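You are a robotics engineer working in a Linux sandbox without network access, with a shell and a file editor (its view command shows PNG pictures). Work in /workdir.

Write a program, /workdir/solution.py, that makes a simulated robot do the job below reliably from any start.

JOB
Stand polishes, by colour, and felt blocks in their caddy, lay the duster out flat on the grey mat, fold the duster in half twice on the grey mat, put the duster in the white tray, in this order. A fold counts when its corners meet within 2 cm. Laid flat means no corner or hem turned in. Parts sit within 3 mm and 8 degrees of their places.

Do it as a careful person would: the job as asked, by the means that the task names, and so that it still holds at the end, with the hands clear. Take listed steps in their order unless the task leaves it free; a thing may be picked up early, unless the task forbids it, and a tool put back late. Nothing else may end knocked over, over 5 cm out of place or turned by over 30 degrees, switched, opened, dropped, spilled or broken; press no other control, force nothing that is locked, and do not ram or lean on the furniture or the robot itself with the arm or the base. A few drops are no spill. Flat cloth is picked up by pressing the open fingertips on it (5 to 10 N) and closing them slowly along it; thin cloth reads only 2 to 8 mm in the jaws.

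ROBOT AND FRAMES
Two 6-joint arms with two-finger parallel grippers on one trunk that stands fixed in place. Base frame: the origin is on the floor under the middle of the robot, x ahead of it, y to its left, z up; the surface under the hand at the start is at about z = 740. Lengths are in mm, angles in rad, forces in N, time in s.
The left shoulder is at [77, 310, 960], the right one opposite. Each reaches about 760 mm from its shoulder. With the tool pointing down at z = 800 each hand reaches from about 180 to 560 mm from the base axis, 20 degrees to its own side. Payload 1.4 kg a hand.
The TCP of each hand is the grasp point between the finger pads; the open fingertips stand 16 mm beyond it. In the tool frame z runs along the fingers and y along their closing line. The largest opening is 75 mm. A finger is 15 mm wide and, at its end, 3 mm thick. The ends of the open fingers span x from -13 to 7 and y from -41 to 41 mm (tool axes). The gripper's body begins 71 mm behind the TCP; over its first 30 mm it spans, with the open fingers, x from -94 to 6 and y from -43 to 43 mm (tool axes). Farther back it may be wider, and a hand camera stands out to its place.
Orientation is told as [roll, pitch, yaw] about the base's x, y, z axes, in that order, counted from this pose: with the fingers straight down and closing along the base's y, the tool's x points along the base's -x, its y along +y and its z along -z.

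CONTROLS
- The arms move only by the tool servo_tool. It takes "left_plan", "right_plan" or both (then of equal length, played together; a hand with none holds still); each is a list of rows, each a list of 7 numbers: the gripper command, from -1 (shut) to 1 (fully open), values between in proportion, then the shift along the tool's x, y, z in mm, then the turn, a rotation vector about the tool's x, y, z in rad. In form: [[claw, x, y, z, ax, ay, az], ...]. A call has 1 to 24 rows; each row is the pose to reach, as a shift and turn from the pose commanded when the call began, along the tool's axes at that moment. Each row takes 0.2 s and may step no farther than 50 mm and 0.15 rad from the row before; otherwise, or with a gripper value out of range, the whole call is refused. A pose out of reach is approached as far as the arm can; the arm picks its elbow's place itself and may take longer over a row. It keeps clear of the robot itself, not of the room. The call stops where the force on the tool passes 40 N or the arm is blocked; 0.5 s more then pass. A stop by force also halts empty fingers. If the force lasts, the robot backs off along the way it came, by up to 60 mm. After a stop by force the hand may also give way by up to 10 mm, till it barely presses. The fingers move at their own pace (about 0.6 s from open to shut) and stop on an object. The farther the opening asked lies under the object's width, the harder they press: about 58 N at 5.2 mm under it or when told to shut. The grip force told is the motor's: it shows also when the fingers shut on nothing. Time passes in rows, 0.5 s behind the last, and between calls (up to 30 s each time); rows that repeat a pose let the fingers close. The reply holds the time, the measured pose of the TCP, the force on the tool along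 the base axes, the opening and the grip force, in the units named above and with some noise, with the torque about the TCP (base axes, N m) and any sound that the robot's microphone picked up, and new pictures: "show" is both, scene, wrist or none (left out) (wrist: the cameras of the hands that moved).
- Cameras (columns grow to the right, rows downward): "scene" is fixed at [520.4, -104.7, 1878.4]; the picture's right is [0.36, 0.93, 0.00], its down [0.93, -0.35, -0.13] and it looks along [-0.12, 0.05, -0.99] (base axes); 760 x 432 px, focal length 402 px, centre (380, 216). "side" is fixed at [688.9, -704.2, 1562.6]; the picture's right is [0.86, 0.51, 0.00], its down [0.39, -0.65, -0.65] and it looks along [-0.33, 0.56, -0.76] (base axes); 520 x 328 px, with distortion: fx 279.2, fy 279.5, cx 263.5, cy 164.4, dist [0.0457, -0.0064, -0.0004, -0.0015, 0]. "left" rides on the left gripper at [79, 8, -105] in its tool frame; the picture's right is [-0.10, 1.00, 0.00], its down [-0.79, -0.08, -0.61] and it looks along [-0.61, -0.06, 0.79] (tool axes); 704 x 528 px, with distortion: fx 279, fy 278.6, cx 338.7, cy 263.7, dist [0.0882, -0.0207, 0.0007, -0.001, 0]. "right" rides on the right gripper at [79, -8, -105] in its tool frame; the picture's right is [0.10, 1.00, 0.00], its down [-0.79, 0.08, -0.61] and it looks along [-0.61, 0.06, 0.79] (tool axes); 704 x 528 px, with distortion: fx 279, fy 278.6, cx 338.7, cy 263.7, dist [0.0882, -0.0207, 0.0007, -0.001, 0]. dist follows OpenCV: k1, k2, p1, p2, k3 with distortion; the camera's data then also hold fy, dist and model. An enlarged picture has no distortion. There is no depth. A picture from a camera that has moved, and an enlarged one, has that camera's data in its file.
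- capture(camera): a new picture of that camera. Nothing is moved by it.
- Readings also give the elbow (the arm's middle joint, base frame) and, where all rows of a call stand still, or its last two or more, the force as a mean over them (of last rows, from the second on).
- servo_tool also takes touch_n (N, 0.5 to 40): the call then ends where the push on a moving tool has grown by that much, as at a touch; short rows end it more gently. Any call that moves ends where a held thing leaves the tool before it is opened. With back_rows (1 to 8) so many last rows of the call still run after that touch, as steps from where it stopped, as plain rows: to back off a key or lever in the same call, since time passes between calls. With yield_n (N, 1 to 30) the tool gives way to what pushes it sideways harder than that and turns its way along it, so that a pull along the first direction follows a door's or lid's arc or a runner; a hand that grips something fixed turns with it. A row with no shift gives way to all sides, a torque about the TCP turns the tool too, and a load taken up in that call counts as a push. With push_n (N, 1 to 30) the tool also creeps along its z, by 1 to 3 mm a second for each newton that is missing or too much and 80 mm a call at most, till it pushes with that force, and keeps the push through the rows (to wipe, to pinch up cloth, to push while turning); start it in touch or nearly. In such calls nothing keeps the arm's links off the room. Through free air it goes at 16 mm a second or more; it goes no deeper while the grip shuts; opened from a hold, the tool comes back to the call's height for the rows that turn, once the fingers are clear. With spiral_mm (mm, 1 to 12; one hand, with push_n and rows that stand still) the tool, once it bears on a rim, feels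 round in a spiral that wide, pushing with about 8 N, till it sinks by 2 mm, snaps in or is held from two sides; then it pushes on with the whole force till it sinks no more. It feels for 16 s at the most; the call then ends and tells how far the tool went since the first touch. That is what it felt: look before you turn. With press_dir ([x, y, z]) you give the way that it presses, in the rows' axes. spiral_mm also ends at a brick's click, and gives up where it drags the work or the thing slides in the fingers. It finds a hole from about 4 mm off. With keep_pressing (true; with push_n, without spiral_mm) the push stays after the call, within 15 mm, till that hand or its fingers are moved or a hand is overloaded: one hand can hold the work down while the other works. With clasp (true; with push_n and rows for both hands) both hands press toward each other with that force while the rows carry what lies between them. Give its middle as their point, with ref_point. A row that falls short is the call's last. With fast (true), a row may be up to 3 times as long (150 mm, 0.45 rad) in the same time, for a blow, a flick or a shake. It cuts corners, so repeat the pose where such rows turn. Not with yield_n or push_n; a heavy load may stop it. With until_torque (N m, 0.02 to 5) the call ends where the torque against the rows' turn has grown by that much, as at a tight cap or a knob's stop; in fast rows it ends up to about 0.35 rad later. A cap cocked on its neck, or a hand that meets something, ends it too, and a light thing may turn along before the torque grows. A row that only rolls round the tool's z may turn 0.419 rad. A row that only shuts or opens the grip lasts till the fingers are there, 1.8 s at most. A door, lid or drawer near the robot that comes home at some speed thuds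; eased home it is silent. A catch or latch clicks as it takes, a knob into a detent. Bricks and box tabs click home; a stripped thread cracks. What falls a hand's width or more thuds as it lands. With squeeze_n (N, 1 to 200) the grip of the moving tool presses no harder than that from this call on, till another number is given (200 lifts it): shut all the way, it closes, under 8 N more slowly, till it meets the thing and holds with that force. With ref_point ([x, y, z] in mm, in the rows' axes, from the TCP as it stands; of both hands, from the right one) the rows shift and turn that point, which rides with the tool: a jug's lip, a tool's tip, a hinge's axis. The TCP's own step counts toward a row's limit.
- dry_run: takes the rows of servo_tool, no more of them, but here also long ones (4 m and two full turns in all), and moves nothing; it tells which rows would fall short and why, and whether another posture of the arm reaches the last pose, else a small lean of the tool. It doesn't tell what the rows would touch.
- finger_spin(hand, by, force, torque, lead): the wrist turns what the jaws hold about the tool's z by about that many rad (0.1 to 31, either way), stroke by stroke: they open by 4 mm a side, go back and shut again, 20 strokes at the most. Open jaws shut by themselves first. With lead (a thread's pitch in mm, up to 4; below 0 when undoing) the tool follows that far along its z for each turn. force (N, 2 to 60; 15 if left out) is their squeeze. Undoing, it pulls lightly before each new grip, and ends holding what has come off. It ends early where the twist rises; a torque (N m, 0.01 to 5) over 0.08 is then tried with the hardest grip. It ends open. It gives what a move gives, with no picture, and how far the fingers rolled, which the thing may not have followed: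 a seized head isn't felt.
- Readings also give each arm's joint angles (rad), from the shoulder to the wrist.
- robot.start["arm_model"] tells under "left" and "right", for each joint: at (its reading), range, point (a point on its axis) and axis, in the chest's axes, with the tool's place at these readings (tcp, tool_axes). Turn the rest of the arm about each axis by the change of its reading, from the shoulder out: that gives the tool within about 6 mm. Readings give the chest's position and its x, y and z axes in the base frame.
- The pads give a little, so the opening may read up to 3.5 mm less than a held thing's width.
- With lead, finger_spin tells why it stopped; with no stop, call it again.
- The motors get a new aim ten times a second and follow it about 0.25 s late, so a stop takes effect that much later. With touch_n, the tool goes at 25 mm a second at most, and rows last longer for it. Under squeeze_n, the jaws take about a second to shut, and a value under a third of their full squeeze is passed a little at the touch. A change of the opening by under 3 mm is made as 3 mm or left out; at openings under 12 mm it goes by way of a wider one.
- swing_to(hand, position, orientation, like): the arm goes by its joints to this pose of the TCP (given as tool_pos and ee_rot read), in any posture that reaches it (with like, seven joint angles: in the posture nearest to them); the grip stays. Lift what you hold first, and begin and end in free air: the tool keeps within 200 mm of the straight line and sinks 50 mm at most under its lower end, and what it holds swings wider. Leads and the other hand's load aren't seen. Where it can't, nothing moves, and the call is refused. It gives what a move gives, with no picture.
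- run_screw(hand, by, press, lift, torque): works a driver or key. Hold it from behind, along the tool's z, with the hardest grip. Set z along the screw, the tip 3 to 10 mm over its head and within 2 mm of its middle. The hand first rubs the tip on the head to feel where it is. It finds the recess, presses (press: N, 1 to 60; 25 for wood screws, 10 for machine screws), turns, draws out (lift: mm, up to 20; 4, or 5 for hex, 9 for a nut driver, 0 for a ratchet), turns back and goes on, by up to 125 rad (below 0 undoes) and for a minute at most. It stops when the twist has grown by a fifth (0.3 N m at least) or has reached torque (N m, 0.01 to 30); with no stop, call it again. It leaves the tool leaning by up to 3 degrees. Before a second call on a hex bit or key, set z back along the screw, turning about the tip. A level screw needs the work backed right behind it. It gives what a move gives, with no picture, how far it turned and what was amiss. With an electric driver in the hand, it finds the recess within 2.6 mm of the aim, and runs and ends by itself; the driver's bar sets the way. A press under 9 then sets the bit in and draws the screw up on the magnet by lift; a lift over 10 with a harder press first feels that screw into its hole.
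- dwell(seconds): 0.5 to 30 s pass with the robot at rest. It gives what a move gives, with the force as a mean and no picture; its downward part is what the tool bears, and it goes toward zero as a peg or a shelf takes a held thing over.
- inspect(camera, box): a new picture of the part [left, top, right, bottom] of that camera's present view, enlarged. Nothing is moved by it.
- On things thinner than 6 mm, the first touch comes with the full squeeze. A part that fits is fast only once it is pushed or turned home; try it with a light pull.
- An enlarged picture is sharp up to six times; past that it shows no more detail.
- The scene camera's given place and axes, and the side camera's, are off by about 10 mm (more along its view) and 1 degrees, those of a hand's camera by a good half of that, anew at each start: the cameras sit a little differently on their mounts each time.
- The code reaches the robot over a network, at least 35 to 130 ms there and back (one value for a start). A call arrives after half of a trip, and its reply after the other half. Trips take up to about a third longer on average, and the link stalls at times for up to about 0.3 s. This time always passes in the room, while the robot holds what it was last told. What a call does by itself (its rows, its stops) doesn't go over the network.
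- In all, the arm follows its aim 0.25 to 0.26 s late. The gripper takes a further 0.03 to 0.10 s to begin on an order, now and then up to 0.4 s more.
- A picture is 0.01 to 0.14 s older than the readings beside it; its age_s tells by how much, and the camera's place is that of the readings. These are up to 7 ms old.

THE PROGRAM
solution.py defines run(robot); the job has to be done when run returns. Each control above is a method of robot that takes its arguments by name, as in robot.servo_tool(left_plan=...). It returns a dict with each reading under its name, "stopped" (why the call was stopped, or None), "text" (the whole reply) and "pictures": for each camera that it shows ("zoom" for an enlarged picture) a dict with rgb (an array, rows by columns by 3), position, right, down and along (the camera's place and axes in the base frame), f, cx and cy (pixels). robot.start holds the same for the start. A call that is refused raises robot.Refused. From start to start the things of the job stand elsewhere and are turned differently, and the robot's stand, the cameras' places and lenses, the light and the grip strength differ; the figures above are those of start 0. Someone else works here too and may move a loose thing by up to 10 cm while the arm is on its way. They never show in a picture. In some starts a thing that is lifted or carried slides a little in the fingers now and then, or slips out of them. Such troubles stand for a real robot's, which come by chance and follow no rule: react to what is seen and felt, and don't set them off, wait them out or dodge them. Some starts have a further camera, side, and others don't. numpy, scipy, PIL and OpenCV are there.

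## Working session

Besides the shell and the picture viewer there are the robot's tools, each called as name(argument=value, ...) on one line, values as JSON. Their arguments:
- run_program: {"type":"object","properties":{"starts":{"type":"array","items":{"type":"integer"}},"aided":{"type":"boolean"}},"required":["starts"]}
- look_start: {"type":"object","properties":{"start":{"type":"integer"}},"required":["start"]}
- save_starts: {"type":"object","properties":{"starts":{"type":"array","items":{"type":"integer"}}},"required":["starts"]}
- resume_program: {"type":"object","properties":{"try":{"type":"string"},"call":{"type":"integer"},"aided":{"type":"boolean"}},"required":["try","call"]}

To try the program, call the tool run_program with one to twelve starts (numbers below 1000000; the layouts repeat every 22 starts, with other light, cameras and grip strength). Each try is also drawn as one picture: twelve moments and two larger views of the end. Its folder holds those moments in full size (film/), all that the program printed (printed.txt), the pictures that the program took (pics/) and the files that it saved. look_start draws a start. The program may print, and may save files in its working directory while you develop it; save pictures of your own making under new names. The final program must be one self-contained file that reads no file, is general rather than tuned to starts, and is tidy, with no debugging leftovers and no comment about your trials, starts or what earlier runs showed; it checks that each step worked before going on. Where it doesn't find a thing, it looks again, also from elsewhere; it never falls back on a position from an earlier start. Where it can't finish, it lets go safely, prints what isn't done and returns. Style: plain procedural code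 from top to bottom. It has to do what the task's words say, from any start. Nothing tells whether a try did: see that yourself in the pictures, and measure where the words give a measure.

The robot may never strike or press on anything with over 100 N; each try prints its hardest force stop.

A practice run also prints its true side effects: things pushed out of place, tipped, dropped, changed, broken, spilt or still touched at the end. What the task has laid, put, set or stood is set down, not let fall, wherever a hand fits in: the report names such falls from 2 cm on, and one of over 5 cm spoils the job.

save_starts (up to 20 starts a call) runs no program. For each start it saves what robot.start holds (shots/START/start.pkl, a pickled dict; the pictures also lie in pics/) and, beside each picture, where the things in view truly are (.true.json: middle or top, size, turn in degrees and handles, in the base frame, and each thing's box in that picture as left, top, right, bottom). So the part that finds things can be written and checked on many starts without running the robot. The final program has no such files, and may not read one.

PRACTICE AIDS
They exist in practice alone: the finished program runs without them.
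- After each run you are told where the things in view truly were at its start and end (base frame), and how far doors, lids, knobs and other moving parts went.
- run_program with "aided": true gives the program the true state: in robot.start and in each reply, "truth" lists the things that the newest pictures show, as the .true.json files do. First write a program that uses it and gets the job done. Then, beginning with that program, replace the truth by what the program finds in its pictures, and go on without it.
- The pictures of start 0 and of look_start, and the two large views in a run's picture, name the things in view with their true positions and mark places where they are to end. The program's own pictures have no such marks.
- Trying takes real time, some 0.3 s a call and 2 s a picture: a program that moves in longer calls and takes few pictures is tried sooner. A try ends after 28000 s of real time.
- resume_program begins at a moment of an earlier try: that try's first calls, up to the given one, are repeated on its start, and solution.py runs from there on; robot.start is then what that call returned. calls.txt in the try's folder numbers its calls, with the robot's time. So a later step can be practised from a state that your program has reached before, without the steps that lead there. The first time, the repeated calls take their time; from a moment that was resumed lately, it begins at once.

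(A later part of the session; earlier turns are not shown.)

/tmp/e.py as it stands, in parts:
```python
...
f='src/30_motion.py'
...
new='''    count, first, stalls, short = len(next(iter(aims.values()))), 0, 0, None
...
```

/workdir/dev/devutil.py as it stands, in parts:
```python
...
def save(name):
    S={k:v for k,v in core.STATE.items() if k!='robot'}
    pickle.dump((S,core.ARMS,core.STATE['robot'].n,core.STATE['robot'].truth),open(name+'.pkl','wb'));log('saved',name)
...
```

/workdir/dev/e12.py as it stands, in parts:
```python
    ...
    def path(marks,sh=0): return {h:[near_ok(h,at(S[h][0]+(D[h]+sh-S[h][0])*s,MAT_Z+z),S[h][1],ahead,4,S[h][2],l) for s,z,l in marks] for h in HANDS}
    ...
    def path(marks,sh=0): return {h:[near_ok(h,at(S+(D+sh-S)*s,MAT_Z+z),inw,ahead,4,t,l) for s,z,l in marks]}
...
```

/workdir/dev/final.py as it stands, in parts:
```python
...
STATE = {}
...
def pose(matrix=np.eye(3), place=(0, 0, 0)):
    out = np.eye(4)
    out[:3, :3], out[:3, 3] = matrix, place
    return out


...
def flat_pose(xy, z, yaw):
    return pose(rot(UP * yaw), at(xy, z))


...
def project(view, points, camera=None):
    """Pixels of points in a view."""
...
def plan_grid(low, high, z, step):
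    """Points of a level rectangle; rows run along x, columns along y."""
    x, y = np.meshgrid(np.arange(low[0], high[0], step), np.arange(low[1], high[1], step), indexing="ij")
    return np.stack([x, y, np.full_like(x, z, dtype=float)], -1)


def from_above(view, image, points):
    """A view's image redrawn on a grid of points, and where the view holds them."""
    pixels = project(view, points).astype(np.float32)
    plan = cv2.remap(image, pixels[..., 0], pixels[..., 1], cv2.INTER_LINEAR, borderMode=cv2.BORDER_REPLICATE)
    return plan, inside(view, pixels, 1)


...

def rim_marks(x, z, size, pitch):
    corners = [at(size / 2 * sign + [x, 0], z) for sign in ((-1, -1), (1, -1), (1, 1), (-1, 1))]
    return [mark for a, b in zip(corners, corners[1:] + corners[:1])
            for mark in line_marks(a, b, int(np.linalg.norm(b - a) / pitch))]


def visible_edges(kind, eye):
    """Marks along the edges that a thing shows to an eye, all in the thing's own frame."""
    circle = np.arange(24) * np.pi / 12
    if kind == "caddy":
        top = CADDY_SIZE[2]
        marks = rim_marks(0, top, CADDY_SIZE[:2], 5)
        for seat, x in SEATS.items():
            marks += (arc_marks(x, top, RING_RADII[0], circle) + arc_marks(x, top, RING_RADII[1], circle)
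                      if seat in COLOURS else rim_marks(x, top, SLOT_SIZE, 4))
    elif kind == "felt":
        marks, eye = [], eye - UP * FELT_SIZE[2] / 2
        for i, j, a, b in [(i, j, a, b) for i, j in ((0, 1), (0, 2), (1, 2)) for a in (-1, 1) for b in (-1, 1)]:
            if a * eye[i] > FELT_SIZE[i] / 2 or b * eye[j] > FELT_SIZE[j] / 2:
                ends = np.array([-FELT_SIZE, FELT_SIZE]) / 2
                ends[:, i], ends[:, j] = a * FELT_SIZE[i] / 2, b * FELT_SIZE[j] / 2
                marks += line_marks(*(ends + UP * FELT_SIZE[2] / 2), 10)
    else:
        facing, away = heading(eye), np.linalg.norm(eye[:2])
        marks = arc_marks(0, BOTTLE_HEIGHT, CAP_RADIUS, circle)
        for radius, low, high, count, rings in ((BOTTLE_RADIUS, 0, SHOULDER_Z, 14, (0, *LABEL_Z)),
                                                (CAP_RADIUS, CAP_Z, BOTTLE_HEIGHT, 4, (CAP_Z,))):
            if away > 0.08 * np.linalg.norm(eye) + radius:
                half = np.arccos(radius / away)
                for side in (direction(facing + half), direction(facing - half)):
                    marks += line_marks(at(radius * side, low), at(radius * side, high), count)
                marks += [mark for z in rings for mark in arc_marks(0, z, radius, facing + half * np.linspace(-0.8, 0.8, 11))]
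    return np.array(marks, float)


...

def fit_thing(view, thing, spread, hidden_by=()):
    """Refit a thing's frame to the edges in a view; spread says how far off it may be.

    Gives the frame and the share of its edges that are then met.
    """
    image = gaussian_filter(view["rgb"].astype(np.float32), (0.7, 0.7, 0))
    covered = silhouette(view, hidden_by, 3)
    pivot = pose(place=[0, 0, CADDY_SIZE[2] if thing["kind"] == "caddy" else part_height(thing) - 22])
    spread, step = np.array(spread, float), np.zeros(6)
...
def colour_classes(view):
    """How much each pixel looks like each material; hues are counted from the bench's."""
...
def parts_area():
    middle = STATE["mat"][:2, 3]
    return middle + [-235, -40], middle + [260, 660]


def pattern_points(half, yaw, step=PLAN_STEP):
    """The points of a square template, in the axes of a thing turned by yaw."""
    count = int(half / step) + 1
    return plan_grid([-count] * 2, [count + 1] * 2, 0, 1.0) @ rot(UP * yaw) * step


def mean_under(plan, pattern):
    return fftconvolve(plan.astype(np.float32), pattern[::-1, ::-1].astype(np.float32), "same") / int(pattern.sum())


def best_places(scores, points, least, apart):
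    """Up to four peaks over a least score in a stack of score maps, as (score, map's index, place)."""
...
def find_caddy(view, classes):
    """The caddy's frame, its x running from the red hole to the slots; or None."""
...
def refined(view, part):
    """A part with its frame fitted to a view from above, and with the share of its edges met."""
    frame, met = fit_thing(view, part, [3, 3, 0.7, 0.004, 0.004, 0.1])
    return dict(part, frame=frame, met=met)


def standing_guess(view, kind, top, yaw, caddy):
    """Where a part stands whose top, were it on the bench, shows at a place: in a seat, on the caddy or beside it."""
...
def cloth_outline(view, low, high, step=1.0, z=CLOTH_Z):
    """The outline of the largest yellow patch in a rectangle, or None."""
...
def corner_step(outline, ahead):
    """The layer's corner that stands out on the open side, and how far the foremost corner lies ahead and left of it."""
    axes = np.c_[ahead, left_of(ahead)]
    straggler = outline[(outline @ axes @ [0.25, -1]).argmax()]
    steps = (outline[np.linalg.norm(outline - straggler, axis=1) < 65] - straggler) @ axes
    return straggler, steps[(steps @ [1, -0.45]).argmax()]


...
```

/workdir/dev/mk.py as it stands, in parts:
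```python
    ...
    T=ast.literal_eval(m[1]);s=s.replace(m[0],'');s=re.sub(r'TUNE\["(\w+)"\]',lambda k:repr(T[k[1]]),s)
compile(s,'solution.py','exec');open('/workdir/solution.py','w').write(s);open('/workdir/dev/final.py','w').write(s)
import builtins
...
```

View /tmp/m2.png

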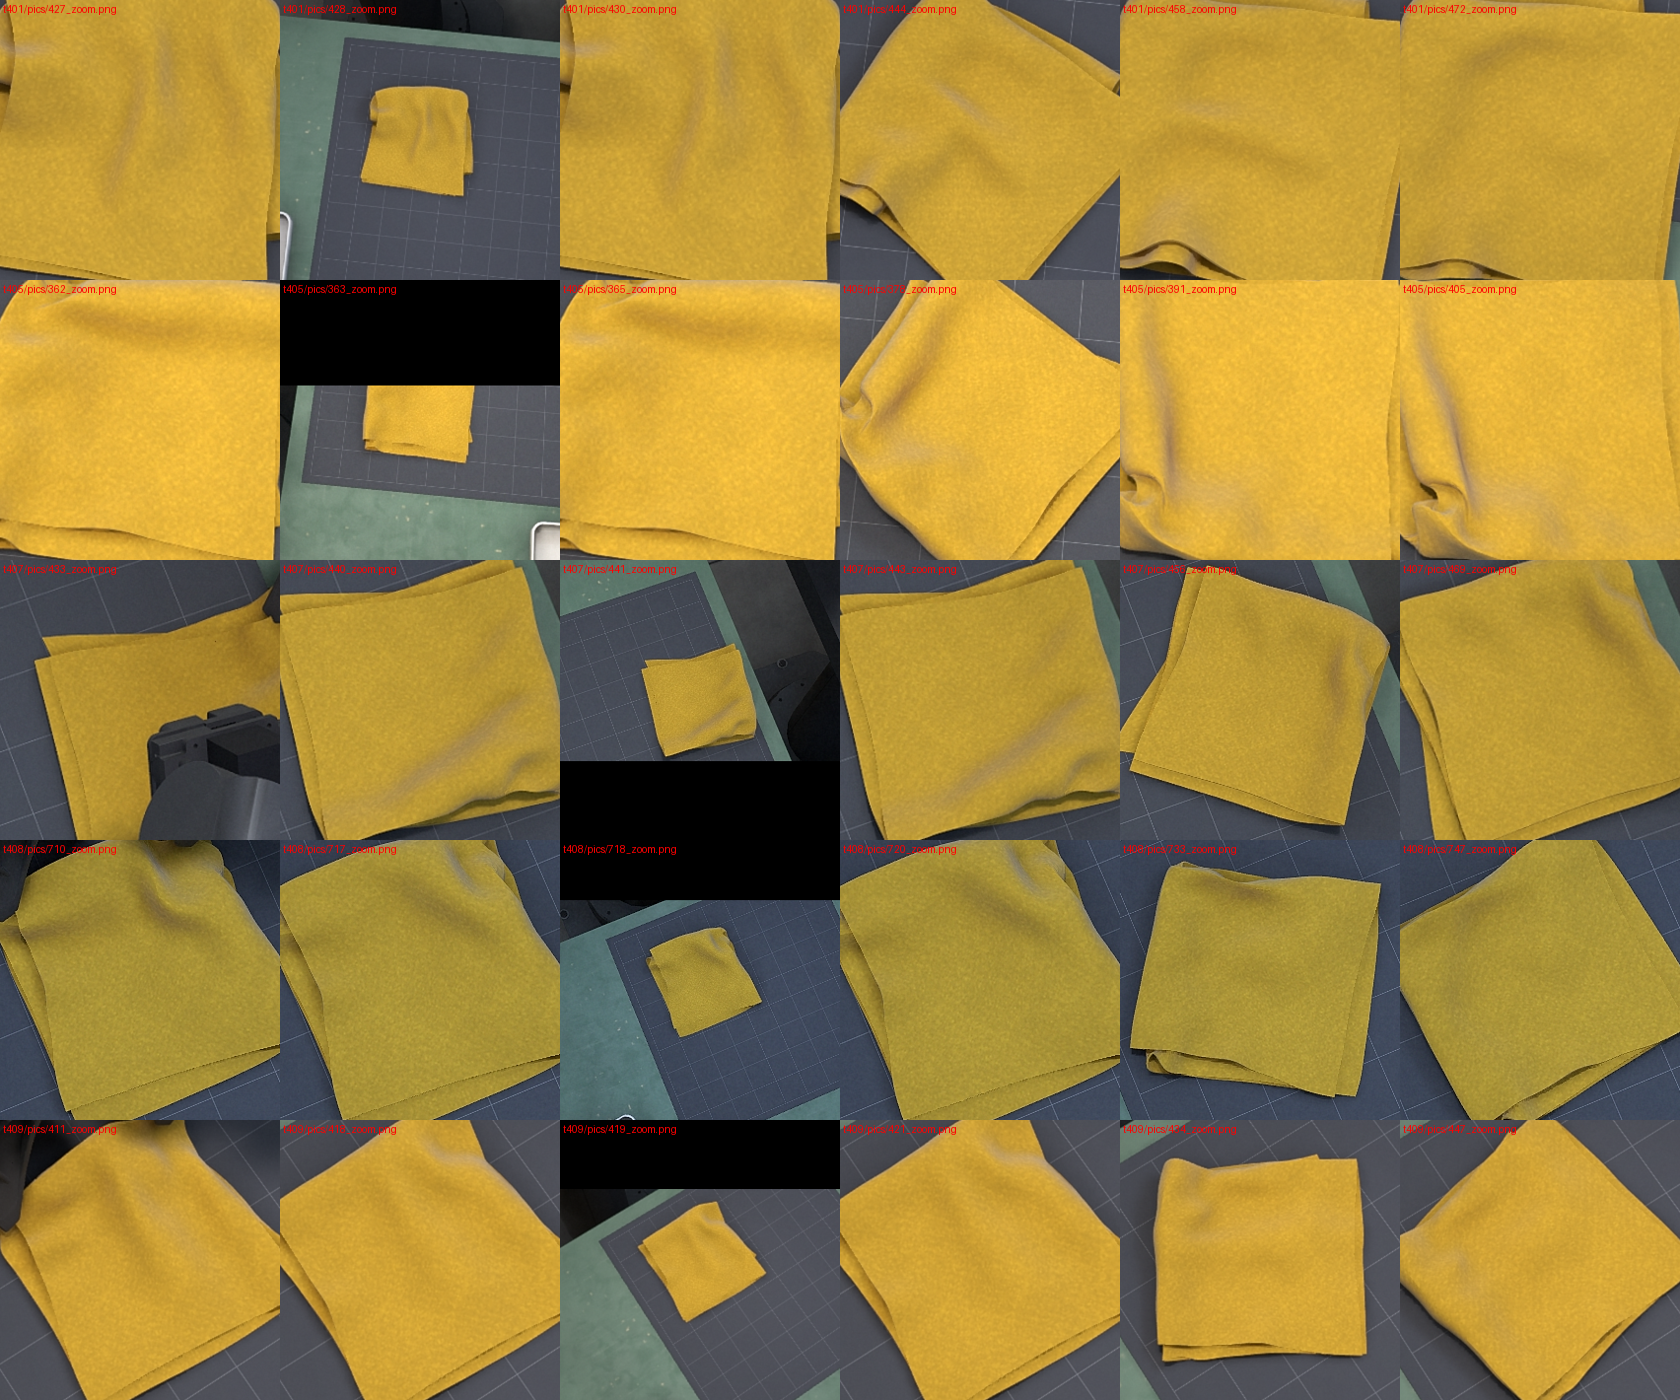

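```bash
cd /workdir/dev; cat src/70_duster_vision.py | head -120; cat > /tmp/t.py <<'EOF'
import sys,json; sys.path.insert(0,'/workdir/dev')
import final as F, numpy as np
from PIL import Image
def load(f):
    j=json.load(open(f.replace('.png','.json'))); j['rgb']=np.asarray(Image.open(f).convert('RGB'))
    j['pose']=F.pose(np.c_[j['right'],j['down'],j['along']],j['position']); return j
F.STATE['mat']=F.flat_pose([475,120],742,0)
for n in ('074','234','243'):
    v=load(f'/workdir/runs/139_start403/pics/{n}_zoom.png')
    cl=F.colour_classes(v); caddy=F.find_caddy(v,cl); print(n,caddy[:3,3])
    points=F.plan_grid(*F.parts_area(),F.BENCH_Z+F.BOTTLE_HEIGHT,F.PLAN_STEP)
    plan=np.multiply(*F.from_above(v,cl['yellow'],points))
    radii=np.linalg.norm(F.pattern_points(20,0),axis=-1)
    scores=F.mean_under(plan,radii<9)-F.mean_under(plan,(radii>15)&(radii<19))
    for s,_,cap in F.best_places(scores[None],points,0.05,30):
        p=F.refined(v,F.standing_guess(v,'yellow',cap,0,caddy)); print('  ',round(s,2),cap,round(p['met'],2),p['frame'][:3,3].round())
    px=F.project(v,[[449,345,829]])[0].astype(int); print(v['rgb'][px[1]-8:px[1]+9:4,px[0]-8:px[0]+9:4].reshape(-1,3).tolist(), np.median(v['rgb'][px[1]+30:px[1]+60,px[0]:px[0]+40].reshape(-1,3),axis=0))
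EOF
python3 /tmp/t.py
```

```text
# ---------------------------------------------------------------- seeing the duster

CLOTH_Z = 743.0
DUSTER_SIZE = 300.0
SQUARE = np.array([[-1, -1], [1, -1], [1, 1], [-1, 1]]) * DUSTER_SIZE / 2


def yellowness(logs):
    """High on the duster; low on bench, mat, tray and robot."""
    return np.minimum(logs[..., 1] - logs[..., 2], 4 * (logs[..., 0] - logs[..., 1]) + 1.2)


def cloth_outline(view, low, high, step=1.0, z=CLOTH_Z):
    """The outline of the largest yellow patch in a rectangle, or None."""
    points = plan_grid(low, high, z, step)
    plan, seen = from_above(view, yellowness(log_colours(view)), points)
    clear = plan[seen & (plan > 0.7)]
    if len(clear) * step ** 2 < 4000:
        return None
    mask = (seen & (plan > max(0.55, 0.5 * np.median(clear)))).astype(np.uint8)
    mask = cv2.morphologyEx(mask, cv2.MORPH_OPEN, np.ones((3, 3), np.uint8))
    contour = max(cv2.findContours(mask, cv2.RETR_EXTERNAL, cv2.CHAIN_APPROX_NONE)[0], key=cv2.contourArea)[:, 0]
    outline = points[contour[:, 1], contour[:, 0], :2]
    return outline if area_of(outline) > 0 else outline[::-1]


def area_of(outline):
    x, y = np.asarray(outline).T
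    return (x @ np.roll(y, -1) - y @ np.roll(x, -1)) / 2


def corner_indices(outline):
    """Where along an outline the corners of the largest quadrilateral inside it lie."""
    hull = np.sort(cv2.convexHull(outline.astype(np.float32), returnPoints=False).ravel())
    points = outline[hull]
    best = (0, None)
    for i, j in itertools.combinations(range(len(hull)), 2):
        chord, offsets = points[j] - points[i], points - points[i]
        heights = chord[0] * offsets[:, 1] - chord[1] * offsets[:, 0]
        if np.ptp(heights) > best[0]:
            best = (np.ptp(heights), [i, j, heights.argmin(), heights.argmax()])
    return np.sort(hull[best[1]])


def describe_cloth(outline):
    """Corners and sides of an outline, counter-clockwise from the near right corner."""
    marks = corner_indices(outline)
    marks = np.roll(marks, -outline[marks].sum(1).argmin())
    sides = [np.roll(outline, -a, axis=0)[:(b - a) % len(outline) + 1] for a, b in zip(marks, np.roll(marks, -1))]
    return {"outline": outline, "corners": outline[marks], "sides": sides, "area": area_of(outline),
            "middle": outline[marks].mean(0)}


def see_duster():
    """Find the duster on the bench with the scene camera and describe it from close up."""
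    middle = STATE["mat"][:2, 3]
    for _ in range(2):
        outline = cloth_outline(scene_view(), middle + [-270, -760], middle + [380, 400], 3.0)
        if outline is not None:
            low, high = outline.min(0) - 20, outline.max(0) + 20
            view = scene_view(low, high)
            outline = cloth_outline(view, low, high)
        if outline is not None:
            return dict(describe_cloth(outline), view=view)
        park(*HANDS)
    raise Unfinished("the duster is not to be seen")


def has_moved(cloth):
    """Whether the duster now shows where it did not lie before."""
    points = plan_grid(cloth["outline"].min(0) - 120, cloth["outline"].max(0) + 120, CLOTH_Z, 4.0)
    view = scene_view()
    plan, seen = from_above(view, yellowness(log_colours(view)), points)
    polygon = cloth["outline"][::3].astype(np.float32)
    return sum(-120 < cv2.pointPolygonTest(polygon, point.tolist(), True) < -7 for point in points[seen & (plan > 0.8)][:, :2]) > 60


def point_of(side, mark):
    """The point of a side that lies level with a mark, along the side."""
    return side[np.argsort(np.abs((side - mark) @ unit(side[-1] - side[0])))[:7]].mean(0)


def middle_of(side):
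    """The middle of a side and the inward normal there."""
    return point_of(side, (side[0] + side[-1]) / 2), left_of(unit(side[-1] - side[0]))


def left_of(v):
    return np.array([-v[1], v[0]])


def bulges(side):
    """How far the points of a side stand out from the straight line between its corners."""
    return (side[0] - side) @ left_of(unit(side[-1] - side[0]))


def turn_of(corners):
    """The turn of the square that best fits four corners."""
    return np.angle((corners - corners.mean(0)) @ [1, 1j] @ (SQUARE @ [1, -1j]))


def bluntness(cloth):
    """How far each corner falls short of the point where its two edges would meet."""
    shortfalls = []
    for k in range(4):
        lines = []
        for side in (cloth["sides"][k], cloth["sides"][k - 1][::-1]):
            reach = np.linalg.norm(side - side[0], axis=1)
            piece = side[(reach > 35) & (reach < 90)]
            if len(piece) < 5:
                return [DUSTER_SIZE] * 4
            lines.append((piece.mean(0), np.linalg.svd(piece - piece.mean(0), full_matrices=False)[2][0]))
        (a, along_a), (b, along_b) = lines
        meeting = a + along_a * np.linalg.lstsq(np.c_[along_a, -along_b], b - a, rcond=None)[0][0]
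        shortfalls.append(np.linalg.norm(cloth["outline"] - meeting, axis=1).min())
    return shortfalls


def lies_flat(cloth, slack=1):
    """Whether the outline is that of the whole duster, with no corner or hem turned in."""
074 [590.7461212 474.6910452 740.       ]
   1.0 [459.  339.5 833. ] 0.0 [459. 340. 740.]
   0.51 [612.  495.5 833. ] 0.52 [590. 493. 774.]
   0.49 [588. 521. 833.] 0.49 [592. 502. 774.]
   0.42 [577.5 492.5 833. ] 0.5 [574. 494. 774.]
[[199, 202, 198], [221, 221, 204], [179, 183, 180], [92, 110, 102], [95, 119, 110], [215, 202, 117], [213, 200, 113], [158, 147, 98], [125, 136, 132], [94, 118, 111], [211, 198, 108], [211, 198, 109], [215, 203, 136], [114, 126, 125], [97, 121, 112], [192, 182, 126], [214, 203, 132], [193, 197, 190], [88, 110, 102], [98, 122, 114], [57, 73, 74], [45, 61, 60], [83, 104, 98], [93, 118, 110], [92, 117, 109]] [ 88. 108. 101.]
234 [590.73224752 474.6558291  740.        ]
   1.0 [459.  339.5 833. ] 0.0 [459. 340. 740.]
   0.51 [610.5 495.5 833. ] 0.48 [596. 498. 774.]
   0.5 [588. 521. 833.] 0.47 [585. 501. 774.]
   0.41 [579.  489.5 833. ] 0.49 [569. 483. 774.]
[[197, 202, 197], [220, 219, 205], [179, 184, 180], [92, 111, 103], [97, 121, 112], [214, 201, 117], [214, 200, 114], [159, 149, 97], [124, 137, 133], [95, 118, 111], [212, 198, 109], [213, 200, 112], [216, 205, 138], [113, 127, 125], [95, 119, 111], [195, 185, 128], [216, 204, 132], [193, 199, 191], [87, 107, 101], [96, 122, 113], [55, 71, 70], [49, 65, 65], [80, 101, 95], [91, 113, 107], [95, 120, 112]] [ 91. 118. 109.]
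243 [590.74301356 474.68093502 740.        ]
   1.0 [459.  339.5 833. ] 0.0 [459. 340. 740.]
   0.5 [598.5 519.5 833. ] 0.51 [592. 501. 774.]
   0.47 [612.  492.5 833. ] 0.41 [610. 479. 774.]
   0.41 [573. 500. 833.] 0.48 [574. 496. 774.]
[[198, 202, 197], [218, 220, 204], [179, 183, 178], [92, 112, 102], [94, 117, 110], [214, 201, 116], [214, 201, 113], [158, 149, 98], [126, 140, 134], [95, 118, 109], [215, 202, 111], [214, 200, 112], [215, 203, 138], [115, 127, 126], [94, 119, 111], [194, 185, 126], [219, 207, 136], [192, 197, 189], [86, 107, 100], [96, 121, 113], [51, 68, 68], [46, 61, 60], [81, 102, 98], [94, 116, 110], [96, 118, 111]] [ 91. 118. 109.]
```

```bash
cd /workdir; for s in 401 402 404 405 406 407 408 409 410 411; do echo "$s: $(ls runs/139_start$s/pics/ | grep png | sort -n | tail -26 | sed 's/.png//; s/_zoom/z/; s/_scene/s/; s/_left/L/; s/_right/R/' | tr '\n' ' ')"; done
```

```text
401: 374s 390s 391z 403s 404z 408s 416R 419s 420z 426s 427z 428z 429s 430z 443s 444z 457s 458z 471s 472z 485s 486z 490s 508s 509z 510z 
402: 337z 338s 339z 352s 353z 357s 365R 368s 369z 381s 382z 388s 389z 390z 391s 392z 404s 405z 417s 418z 432s 433z 437s 455s 456z 457z 
404: 333z 347s 348z 349s 350z 362s 363z 368s 375R 378s 379z 385s 386z 387z 388s 389z 401s 402z 414s 415z 427s 428z 432s 450s 451z 452z 
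405: 323z 324s 325z 339s 340z 344s 351R 354s 355z 361s 362z 363z 364s 365z 377s 378z 390s 391z 404s 405z 418s 419z 423s 440s 441z 442z 
406: 283L 291s 292z 306s 307z 308s 309z 323s 324z 328s 335R 338s 339z 345s 346z 347z 348s 349z 361s 362z 374s 375z 379s 396s 397z 398z 
407: 383z 395s 396z 400s 407R 410s 411z 422s 423z 432s 433z 439s 440z 441z 442s 443z 455s 456z 468s 469z 482s 483z 488s 507s 508z 509z 
408: 664z 678s 679z 680s 681z 693s 694z 699s 706R 709s 710z 716s 717z 718z 719s 720z 732s 733z 746s 747z 760s 761z 765s 782s 783z 784z 
409: 365z 379s 380z 381s 382z 395s 396z 400s 407R 410s 411z 417s 418z 419z 420s 421z 433s 434z 446s 447z 459s 460z 464s 481s 482z 483z 
410: 311z 325s 326z 330s 337R 340s 341z 353s 354z 363s 364z 369s 370z 371z 372s 373z 386s 387z 400s 401z 415s 416z 420s 438s 439z 440z 
411: 341z 342s 343z 356s 357z 361s 369R 372s 373z 379s 380z 381z 382s 383z 395s 396z 408s 409z 421s 422z 434s 435z 439s 457s 458z 459z 
```

```bash
cd /workdir/dev; python3 - <<'EOF'
s=open('final.py').read()
for n in ['fit_thing','visible_edges','rim_marks']:
    i=s.find('def '+n+'('); print(s[i:s.find('\n\n\n',i)]+'\n')
EOF
cat > /tmp/t2.py <<'EOF'
exec(open('/tmp/t.py').read().split("F.STATE['mat']")[0])
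import cv2
from PIL import ImageDraw
W=Image.new('RGB',(1600,1200))
L=[(401,420),(402,369),(402,382),(404,379),(405,355),(406,339),(407,411),(407,423),(407,433),(408,710),(409,411),(410,341),(410,354),(410,364),(411,373)]
for i,(s,n) in enumerate(L):
    v=load(f'/workdir/runs/139_start{s}/pics/{n}_zoom.png')
    o=F.cloth_outline(v,np.array([200,-300]),np.array([700,350]))
    st,step=F.corner_step(o,np.array([1.,0]))
    print(s,n,st.round(),step.round())
    pts=F.plan_grid(st+[-50,-25],st+[50,50],743,0.25)
    im=F.from_above(v,v['rgb'].astype(np.float32),pts)[0]
    im=Image.fromarray(im.clip(0,255).astype(np.uint8)).resize((400,300)); ImageDraw.Draw(im).text((3,3),f'{s} {n} {step.round()}',fill='red'); W.paste(im,((i%4)*400,(i//4)*300))
W.save('/tmp/m3.png')
EOF
python3 /tmp/t2.py
```

```text
def fit_thing(view, thing, spread, hidden_by=()):
    """Refit a thing's frame to the edges in a view; spread says how far off it may be.

    Gives the frame and the share of its edges that are then met.
    """
    image = gaussian_filter(view["rgb"].astype(np.float32), (0.7, 0.7, 0))
    covered = silhouette(view, hidden_by, 3)
    pivot = pose(place=[0, 0, CADDY_SIZE[2] if thing["kind"] == "caddy" else part_height(thing) - 22])
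    spread, step = np.array(spread, float), np.zeros(6)
    scatter = np.diag(spread ** 2)

    def frame_at(step):
        return nudged(thing["frame"] @ pivot, step) @ inverse(pivot)

    for blur in (4.0, 2.5, 1.5, 2.0, 1.4, 1.0, 0.8):
        marks = visible_edges(thing["kind"], apply(inverse(frame_at(step)), view["pose"][:3, 3]))
        pixels = project(view, apply(frame_at(step), marks[:, :3]))
        keep = clear_of_gripper(view, pixels)
        keep[keep] = ~covered[pixels[keep, 1].astype(int), pixels[keep, 0].astype(int)]
        if keep.sum() < 25:
            return thing["frame"], 0.0
        marks, pixels = marks[keep], pixels[keep]
        normals = (project(view, apply(frame_at(step), marks[:, :3] + marks[:, 3:])) - pixels)[:, ::-1] * [1, -1]
        normals /= np.linalg.norm(normals, axis=1, keepdims=True) + 1e-9
        slopes = np.stack([((project(view, apply(frame_at(step + nudge), marks[:, :3])) - pixels) * normals).sum(1)
                           for nudge in np.diag(spread) * 0.01]) / (0.01 * spread[:, None])
        strength, offsets = edge_peaks(image, pixels, normals)
        if scatter is not None:
            step, scatter = likeliest_step(strength, slopes, step, scatter, spread, blur)
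            scatter = scatter if blur > 2 else None
            continue
        base = step
        for _ in range(3):
            misses = offsets - ((step - base) @ slopes)[:, None]
            weights = strength ** 2 * np.exp(-0.5 * (misses / blur) ** 2)
            weights, misses = weights.max(1), misses[np.arange(len(misses)), weights.argmax(1)]
            hessian = (slopes * weights) @ slopes.T + np.diag(spread ** -2.0)
            step = step + np.linalg.solve(hessian, slopes @ (weights * misses) - step / spread ** 2)
    return frame_at(step), np.sqrt(weights).mean()

def visible_edges(kind, eye):
    """Marks along the edges that a thing shows to an eye, all in the thing's own frame."""
    circle = np.arange(24) * np.pi / 12
    if kind == "caddy":
        top = CADDY_SIZE[2]
        marks = rim_marks(0, top, CADDY_SIZE[:2], 5)
        for seat, x in SEATS.items():
            marks += (arc_marks(x, top, RING_RADII[0], circle) + arc_marks(x, top, RING_RADII[1], circle)
                      if seat in COLOURS else rim_marks(x, top, SLOT_SIZE, 4))
    elif kind == "felt":
        marks, eye = [], eye - UP * FELT_SIZE[2] / 2
        for i, j, a, b in [(i, j, a, b) for i, j in ((0, 1), (0, 2), (1, 2)) for a in (-1, 1) for b in (-1, 1)]:
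            if a * eye[i] > FELT_SIZE[i] / 2 or b * eye[j] > FELT_SIZE[j] / 2:
                ends = np.array([-FELT_SIZE, FELT_SIZE]) / 2
                ends[:, i], ends[:, j] = a * FELT_SIZE[i] / 2, b * FELT_SIZE[j] / 2
                marks += line_marks(*(ends + UP * FELT_SIZE[2] / 2), 10)
    else:
        facing, away = heading(eye), np.linalg.norm(eye[:2])
        marks = arc_marks(0, BOTTLE_HEIGHT, CAP_RADIUS, circle)
        for radius, low, high, count, rings in ((BOTTLE_RADIUS, 0, SHOULDER_Z, 14, (0, *LABEL_Z)),
                                                (CAP_RADIUS, CAP_Z, BOTTLE_HEIGHT, 4, (CAP_Z,))):
            if away > 0.08 * np.linalg.norm(eye) + radius:
                half = np.arccos(radius / away)
                for side in (direction(facing + half), direction(facing - half)):
                    marks += line_marks(at(radius * side, low), at(radius * side, high), count)
                marks += [mark for z in rings for mark in arc_marks(0, z, radius, facing + half * np.linspace(-0.8, 0.8, 11))]
    return np.array(marks, float)

def rim_marks(x, z, size, pitch):
    corners = [at(size / 2 * sign + [x, 0], z) for sign in ((-1, -1), (1, -1), (1, 1), (-1, 1))]
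    return [mark for a, b in zip(corners, corners[1:] + corners[:1])
            for mark in line_marks(a, b, int(np.linalg.norm(b - a) / pitch))]

401 420 [449.  43.] [6. 3.]
402 369 [484. -41.] [18. 12.]
402 382 [474. -41.] [3. 2.]
404 379 [483. -62.] [5. 3.]
405 355 [454. -62.] [1. 1.]
406 339 [487.  35.] [9. 7.]
407 411 [ 424. -127.] [48. 34.]
407 423 [ 418. -124.] [15. 12.]
407 433 [ 397. -123.] [10. 13.]
408 710 [463. -71.] [1. 1.]
409 411 [477. -18.] [2. 3.]
410 341 [475. -90.] [22. 17.]
410 354 [456. -91.] [ 6. 11.]
410 364 [429. -94.] [ 6. 10.]
411 373 [458. -69.] [2. 3.]
```

View /tmp/m3.png

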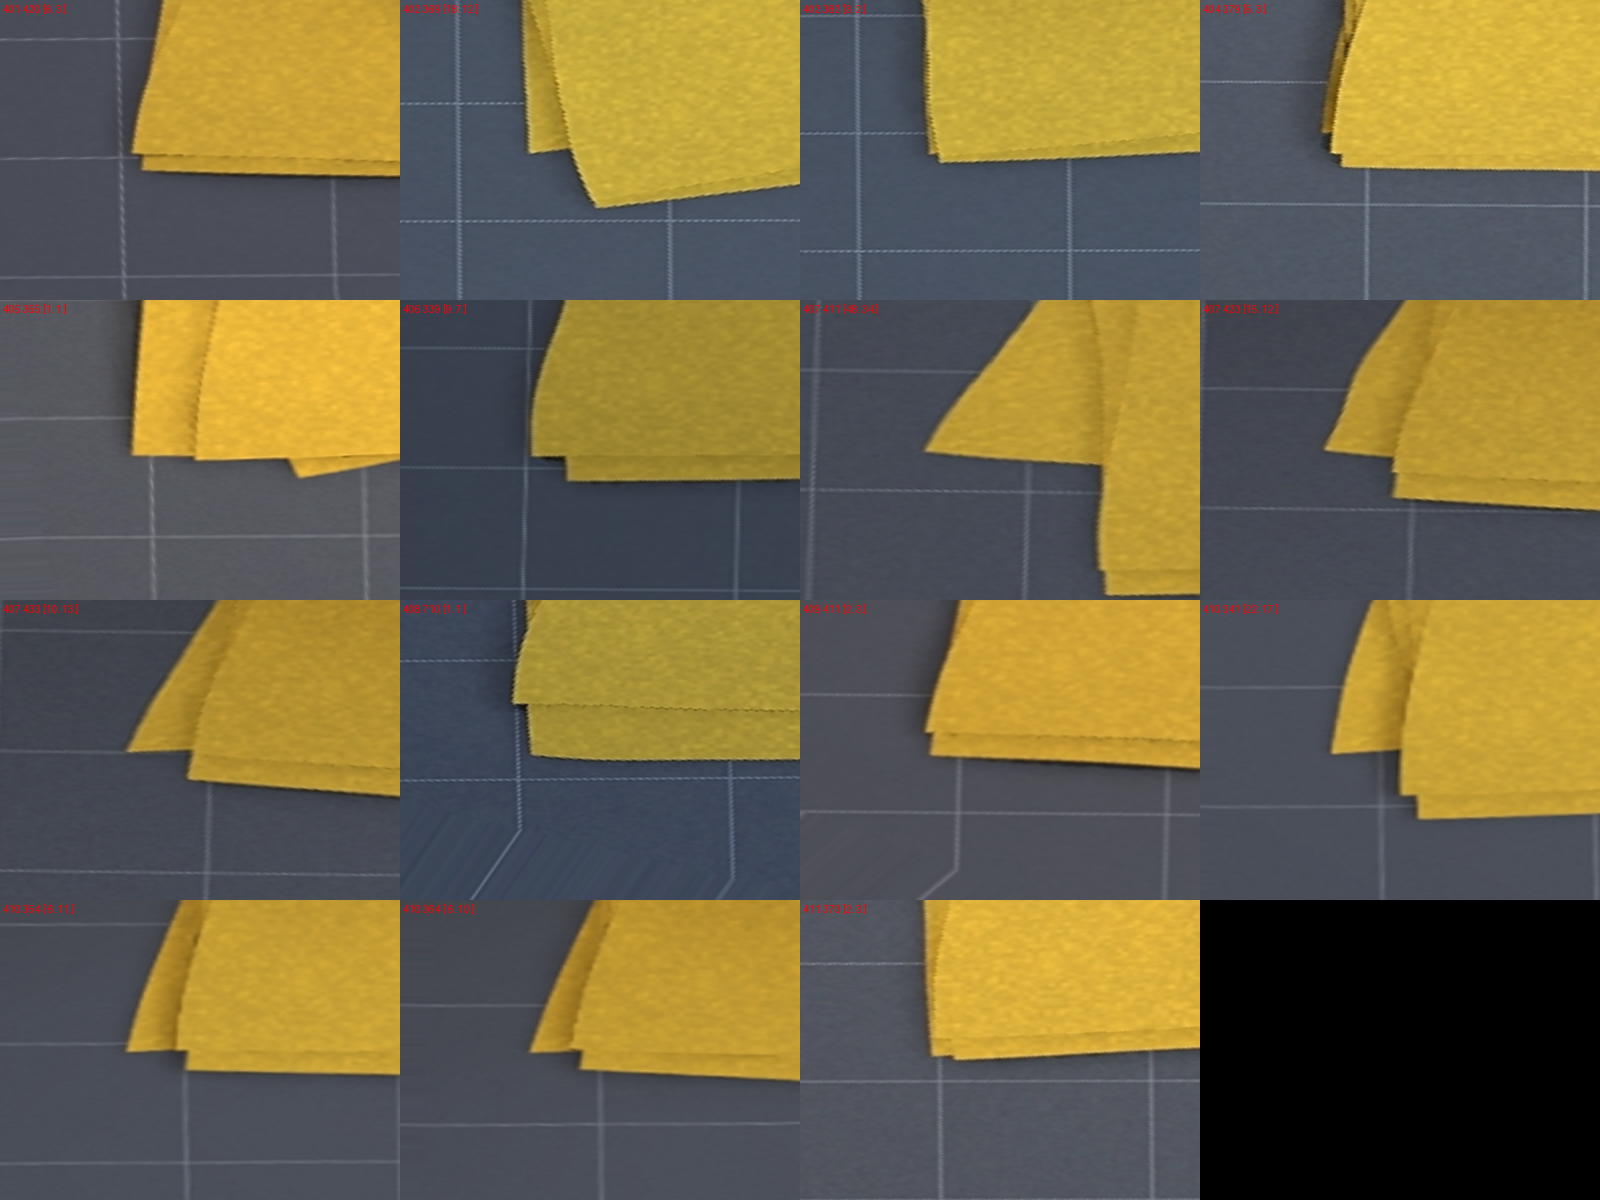

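```bash
cd /workdir/dev; sed -i 's/if keep.sum() < 25:/if keep.sum() < 22:/' src/*.py; grep -n "keep.sum() < 22" src/*.py; cat lg2.sh; grep -n "def log_down" -A16 *.py | grep -v "^core\|^final" | head -30; for r in 134 136; do sh lg2.sh $r "down|DOWN|thin|taken" 230 | tail -75 | cut -c1-230 | awk 'NR<=0 || 1' | grep -v "^$" | tail -48; done; git log --oneline 2>/dev/null | head -3; grep -h "^TUNE" ../runs/13[46]*/*.py 2>/dev/null | sort | uniq -c
```

```text
src/58_parts_models.py:157:        if keep.sum() < 22:
for d in $(ls -d /workdir/runs/$1_* | sort -t t -k3 -n); do echo "== ${d##*start}: $(grep -E "$2" $d/dev.txt | grep -v saved | sed 's/^\[[0-9]* [0-9]*\] //' | cut -c1-${3:-110} | tr '\n' '|')"; done
e14.py:2:def log_down(): REC['Wd']=(width('left'),width('right'))
e14.py-3-core.log_down=log_down
e14.py-4-def log_cloth(d,steps):
e14.py-5-    REC['nlay']=steps[:];REC['layA']=d['area']/9e4
e14.py-6-core.log_cloth=log_cloth
e14.py-7-def log_pinch(tools): pass
e14.py-8-core.log_pinch=log_pinch
e14.py-9-def step1():
e14.py-10-    for n in range(4):
e14.py-11-        d=lay_out();log('LAY',''.join(s[0] for s in REC['nlay']),'%.3f'%REC['layA'],STATE['robot'].truth['duster']['lies_open']);keep('laid',d);way=fold_once(d,n)
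e14.py-12-        if way: break
e14.py-13-    else: raise Unfinished('no pinch 1')
e14.py-14-    d=see_duster();e=corners()[:,:2];keep('fold1',d)
e14.py-15-    turn_strip(d,way);d=see_duster();keep('turned',d)
e14.py-16-def step2():
e14.py-17-    for n in range(3):
e14.py-18-        d=see_duster();c0=corners()[IX][:,:2];ax=unit(d['sides'][0][-1]-d['sides'][0][0]);A=np.array([ax,left_of(ax)]).T;REC['A']=A
== 231: call 682 servo_tool stopped: in row 1 (left hand): the arm was blocked; the commanded pose is now the measured one [[0.459, 1.019, 0.0, 1.197, 0.351, 1.524, -0.009]] [] [] ['pull_corners', 'stroke', 'press_down', 'follow']
== 233: call 564 servo_tool stopped: in row 21 (right hand): the arm was blocked (hand on something outside); the commanded pose is now the measured one [[0.476, 1.164, 0.0, 1.014, 0.225, 1.691, 0.22]] [] [] ['lift_into_tray', 'cl
== 240: 
== 245: 
== 248: 
== 249: 
== 268: 
== 272: 
== 273: 
== 280: 
== 281: 
== 283: 
== 231: 
== 233: 
== 238: 
== 240: 
== 281: 
== 287: call 391 servo_tool stopped: in row 2 (right hand): the force on the tool passed its limit at 40 N (the readings are from after the stop); the commanded pose is now the measured one [[0.321, 1.351, 0.0, 0.515, 0.923, 1.569
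== 288: 
== 291: 
== 296: 
== 298: 
== 300: call 394 servo_tool stopped: in row 12 (right hand): the held thing left the tool; the commanded pose is now the measured one [[-1.187, -0.295, 0.0, 2.0, 1.292, 1.566, 0.0], [0.433, 0.958, 0.0, 1.141, 0.445, 2.011, 0.29]] 
== 307: 
```

```bash
cd /workdir/dev; cat full.py | sed -n 1,90p | cut -c1-220; for r in 136; do for d in ../runs/${r}_*; do echo "== $d"; grep -v "call \|saved" $d/dev.txt | sed 's/^\[[0-9]* [0-9]*\] //' | grep -iE "F2|fold2|step|end|gap" | tail -4 | cut -c1-260; done; done
```

```text
from e16 import *
def nop(*a,**k): pass
core.log=nop;core.log_fit=nop;core.log_aim=nop;core.log_stroke=nop
def safe(f,*a,**k):
    try: f(*a,**k)
    except (TypeError,KeyError,IndexError,ValueError,NameError) as e: log('HARN',repr(e))
def wrap(name,before=None,after=None):
    f=getattr(core,name)
    def g(*a,**k):
        if before: safe(before,*a,**k)
        r=f(*a,**k)
        if after: safe(after,r,*a,**k)
        return r
    setattr(core,name,g)
def trayA(): w=direction(true_tray()[1]+np.pi/2);return np.array([w,left_of(w)]).T
def b_again(d,n):
    keep('turned',d);c0=corners()[IX][:,:2];ax=unit(d['sides'][0][-1]-d['sides'][0][0]);A=REC['A']=np.c_[ax,left_of(ax)];log('TB0',I(np.array([c0[1]-c0[0],c0[3]-c0[2]])@A))
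def a_again(r,d,n):
    if r: d=see_duster();log('F2',rel3(REC['A'],corners()));keep('fold2',d)
def a_lay(d): log('LAY',''.join(s[0] for s in REC['nlay']),'%.3f'%REC['layA']);keep('laid',d)
def a_rim(d,*a): log('RIM',rel3(trayA(),corners()));keep('staged',d);REC['t0']=true_tray()[0]
def a_tray(r,*a):
    d=see_duster();t=true_tray()[0];A=trayA();o=(d['outline']-t)@A;log('TR',rel3(A,corners()),'box',I([o.min(0),o.max(0)]),'tray',I(t-REC['t0']));keep('tray',d)
def log_slide(turn,shift): REC['sl']=REC.get('sl','')+' %.1f'%turn
def log_clamp(n=0):
    if 'sl' in REC: log('SL',REC.pop('sl'),'CL',rel3(trayA()),width('right'),'hands',n)
    else: log('IN',rel3(trayA()))
core.log_slide=log_slide;core.log_clamp=log_clamp
wrap('fold_again',b_again,a_again);wrap('lay_out',None,a_lay);wrap('bring_to_rim',None,a_rim);wrap('lift_into_tray',None,a_tray)
wrap('calibrate',None,lambda r:save('cal'));wrap('stock_caddy',None,lambda r:(save('stocked'),log('PARTS %.0f'%STATE['robot'].t)))
wrap('move_part',lambda plan,c,f:REC.__setitem__('pm',REC.get('pm',0)+1))
def go(robot,limit=1150):
    LIMIT[0]=limit;core.run(Spy(robot));log('moves',REC.get('pm'))
def tbs(A): c0=tb()[IX][:,:2];return I(np.array([c0[1]-c0[0],c0[3]-c0[2]])@A)
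def b_back(d): ax=unit(d['sides'][0][-1]-d['sides'][0][0]);REC['A']=np.c_[ax,left_of(ax)];keep('strip',d);log('TB-',tbs(REC['A']))
def log_back(n):
    t=apply(where('left'),[7,0,16])[:2]
    if n: log('TB+',tbs(REC['A']),'moved',I((t-REC['t'])@REC['A']))
    REC['t']=t
core.log_turn=lambda t,d:log('TURN %.2f'%t,on_mat(d['outline'],-8))
def margin(d,name):
    v=d['view'];e,i=middle_of(d['sides'][0]);F=flat_pose(e,0,heading(i))
    g=from_above(v,v['rgb'],apply(F,plan_grid((-12,-165),(165,165),743,.8)))[0][...,0].astype(float)
    SN[0]+=1;cv2.imwrite('s%02d_%s.png'%(SN[0],name),np.clip((g-np.median(g[30:150]))*4+150,0,255).astype(np.uint8).T)
def variant(vs):
    import os
    for k,v in enumerate(vs):
        try: os.mkdir('/workdir/dev/lock/%d'%k)
        except FileExistsError: continue
        core.TUNE.update(v);log('VAR',v);return v
    raise RuntimeError('no variant left')
def wpic(h,name):
    im=hand_view(h)['rgb'][60:400,170:510,::-1];SN[0]+=1;cv2.imwrite('s%02d_w%s%s.png'%(SN[0],h[0],name),im)
def diag(r,cloth,paths,opening,forces,slack):
    bad=REC.pop('empty',None)
    if r or not bad or REC.get('diag') or cloth['area']<7e4: return
    REC['diag']=1;h=bad;T=paths[h][0];spot=apply(T,[7,0,16])
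    for name,op,lean,f in (('same',42,0,5.5),('op48',48,0,5.5),('r+',42,.06,5.5),('r-',42,-.06,5.5),('f11',42,0,11)):
        t=leaned(T,spot,unit(T[:2,1]),lean)
        if name=='same': hover({h:t},op)
        set_jaws({h:op});press_down({h:t},{h:f});W=where(h);wpic(h,name);z=apply(W,[7,0,16])[2]
        take_ridge({h:t},op,{h:f});log('DIAG',h,name,'z %.1f roll %.3f'%(z,W[2,1]),'w',width(h));wpic(h,name+'up');spread_ridge({h:t},60)
    withdraw(h)
def a_took(r,cloth,hand,tool,slack):
    if not has_cloth(hand): REC['empty']=hand;log('EMPTY',hand)
wrap('took_evenly',None,a_took)

def quick(robot,table,limit=900):
    import glob,pickle
    LIMIT[0]=limit;pos=np.array(robot.start['pictures']['scene']['position'])
    for f in sorted(glob.glob('/workdir/runs/1[2-9]*/stocked.pkl'))[::-1]:
        if np.abs(np.array(pickle.load(open(f,'rb'))[0]['scene']['position'])-pos).max()<.01: break
    else: raise RuntimeError('no calibration')
    n=int(f.split('start')[1].split('/')[0]);load(None,f);STATE.update(robot=Spy(robot),reply=robot.start)
    for h in HANDS: ARMS[h].update(command=read_pose(h),opening=75)
    core.TUNE.update(table.get(n,{}));log('VAR',table.get(n));park(*HANDS)
    try: core.make_first_fold();core.make_second_fold();core.put_in_tray()
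    except Unfinished as e: log('STOP',e)

def log_lag(hand): pass
def a_cal(r): log('FRAME',I(STATE['mat'][:2,3]-STATE['robot'].truth['grey mat']['top'][:2]))
wrap('calibrate',None,a_cal)
def a_settle(r,aims,*a): REC['lag']={h:gap(read_pose(h),ARMS[h]['command'])[2] for h in aims}
wrap('settle',None,a_settle)

def a_ridge(r,tools,opening,forces,n):
    log('SLANT',REC.pop('slant',''),'w',*[width(h) for h in tools])
wrap('take_ridge',None,a_ridge)
def log_thin(thin): log('THIN' if thin else 'WID',thin,width('left'),width('right'))
core.log_thin=log_thin
== ../runs/136_start231
F2 -3,-10 2,-6 -2,-9 =10
== ../runs/136_start233
F2 -6,0 4,1 -2,-4 =10
== ../runs/136_start238
== ../runs/136_start240
F2 20,-158 89,24 14,-149 =195
== ../runs/136_start281
F2 -3,-21 2,-17 -2,-14 =22
== ../runs/136_start287
F2 -6,5 5,-10 -2,-11 =19
== ../runs/136_start288
F2 -4,-12 0,-7 -6,-4 =13
== ../runs/136_start291
F2 -5,-10 5,-2 1,-6 =13
== ../runs/136_start296
F2 2,1 -1,-16 -1,-13 =17
== ../runs/136_start298
F2 -2,-9 2,-15 -5,-25 =25
== ../runs/136_start300
F2 -7,-13 3,-11 -3,-15 =15
== ../runs/136_start307
F2 -4,-1 3,17 -9,1 =20
```

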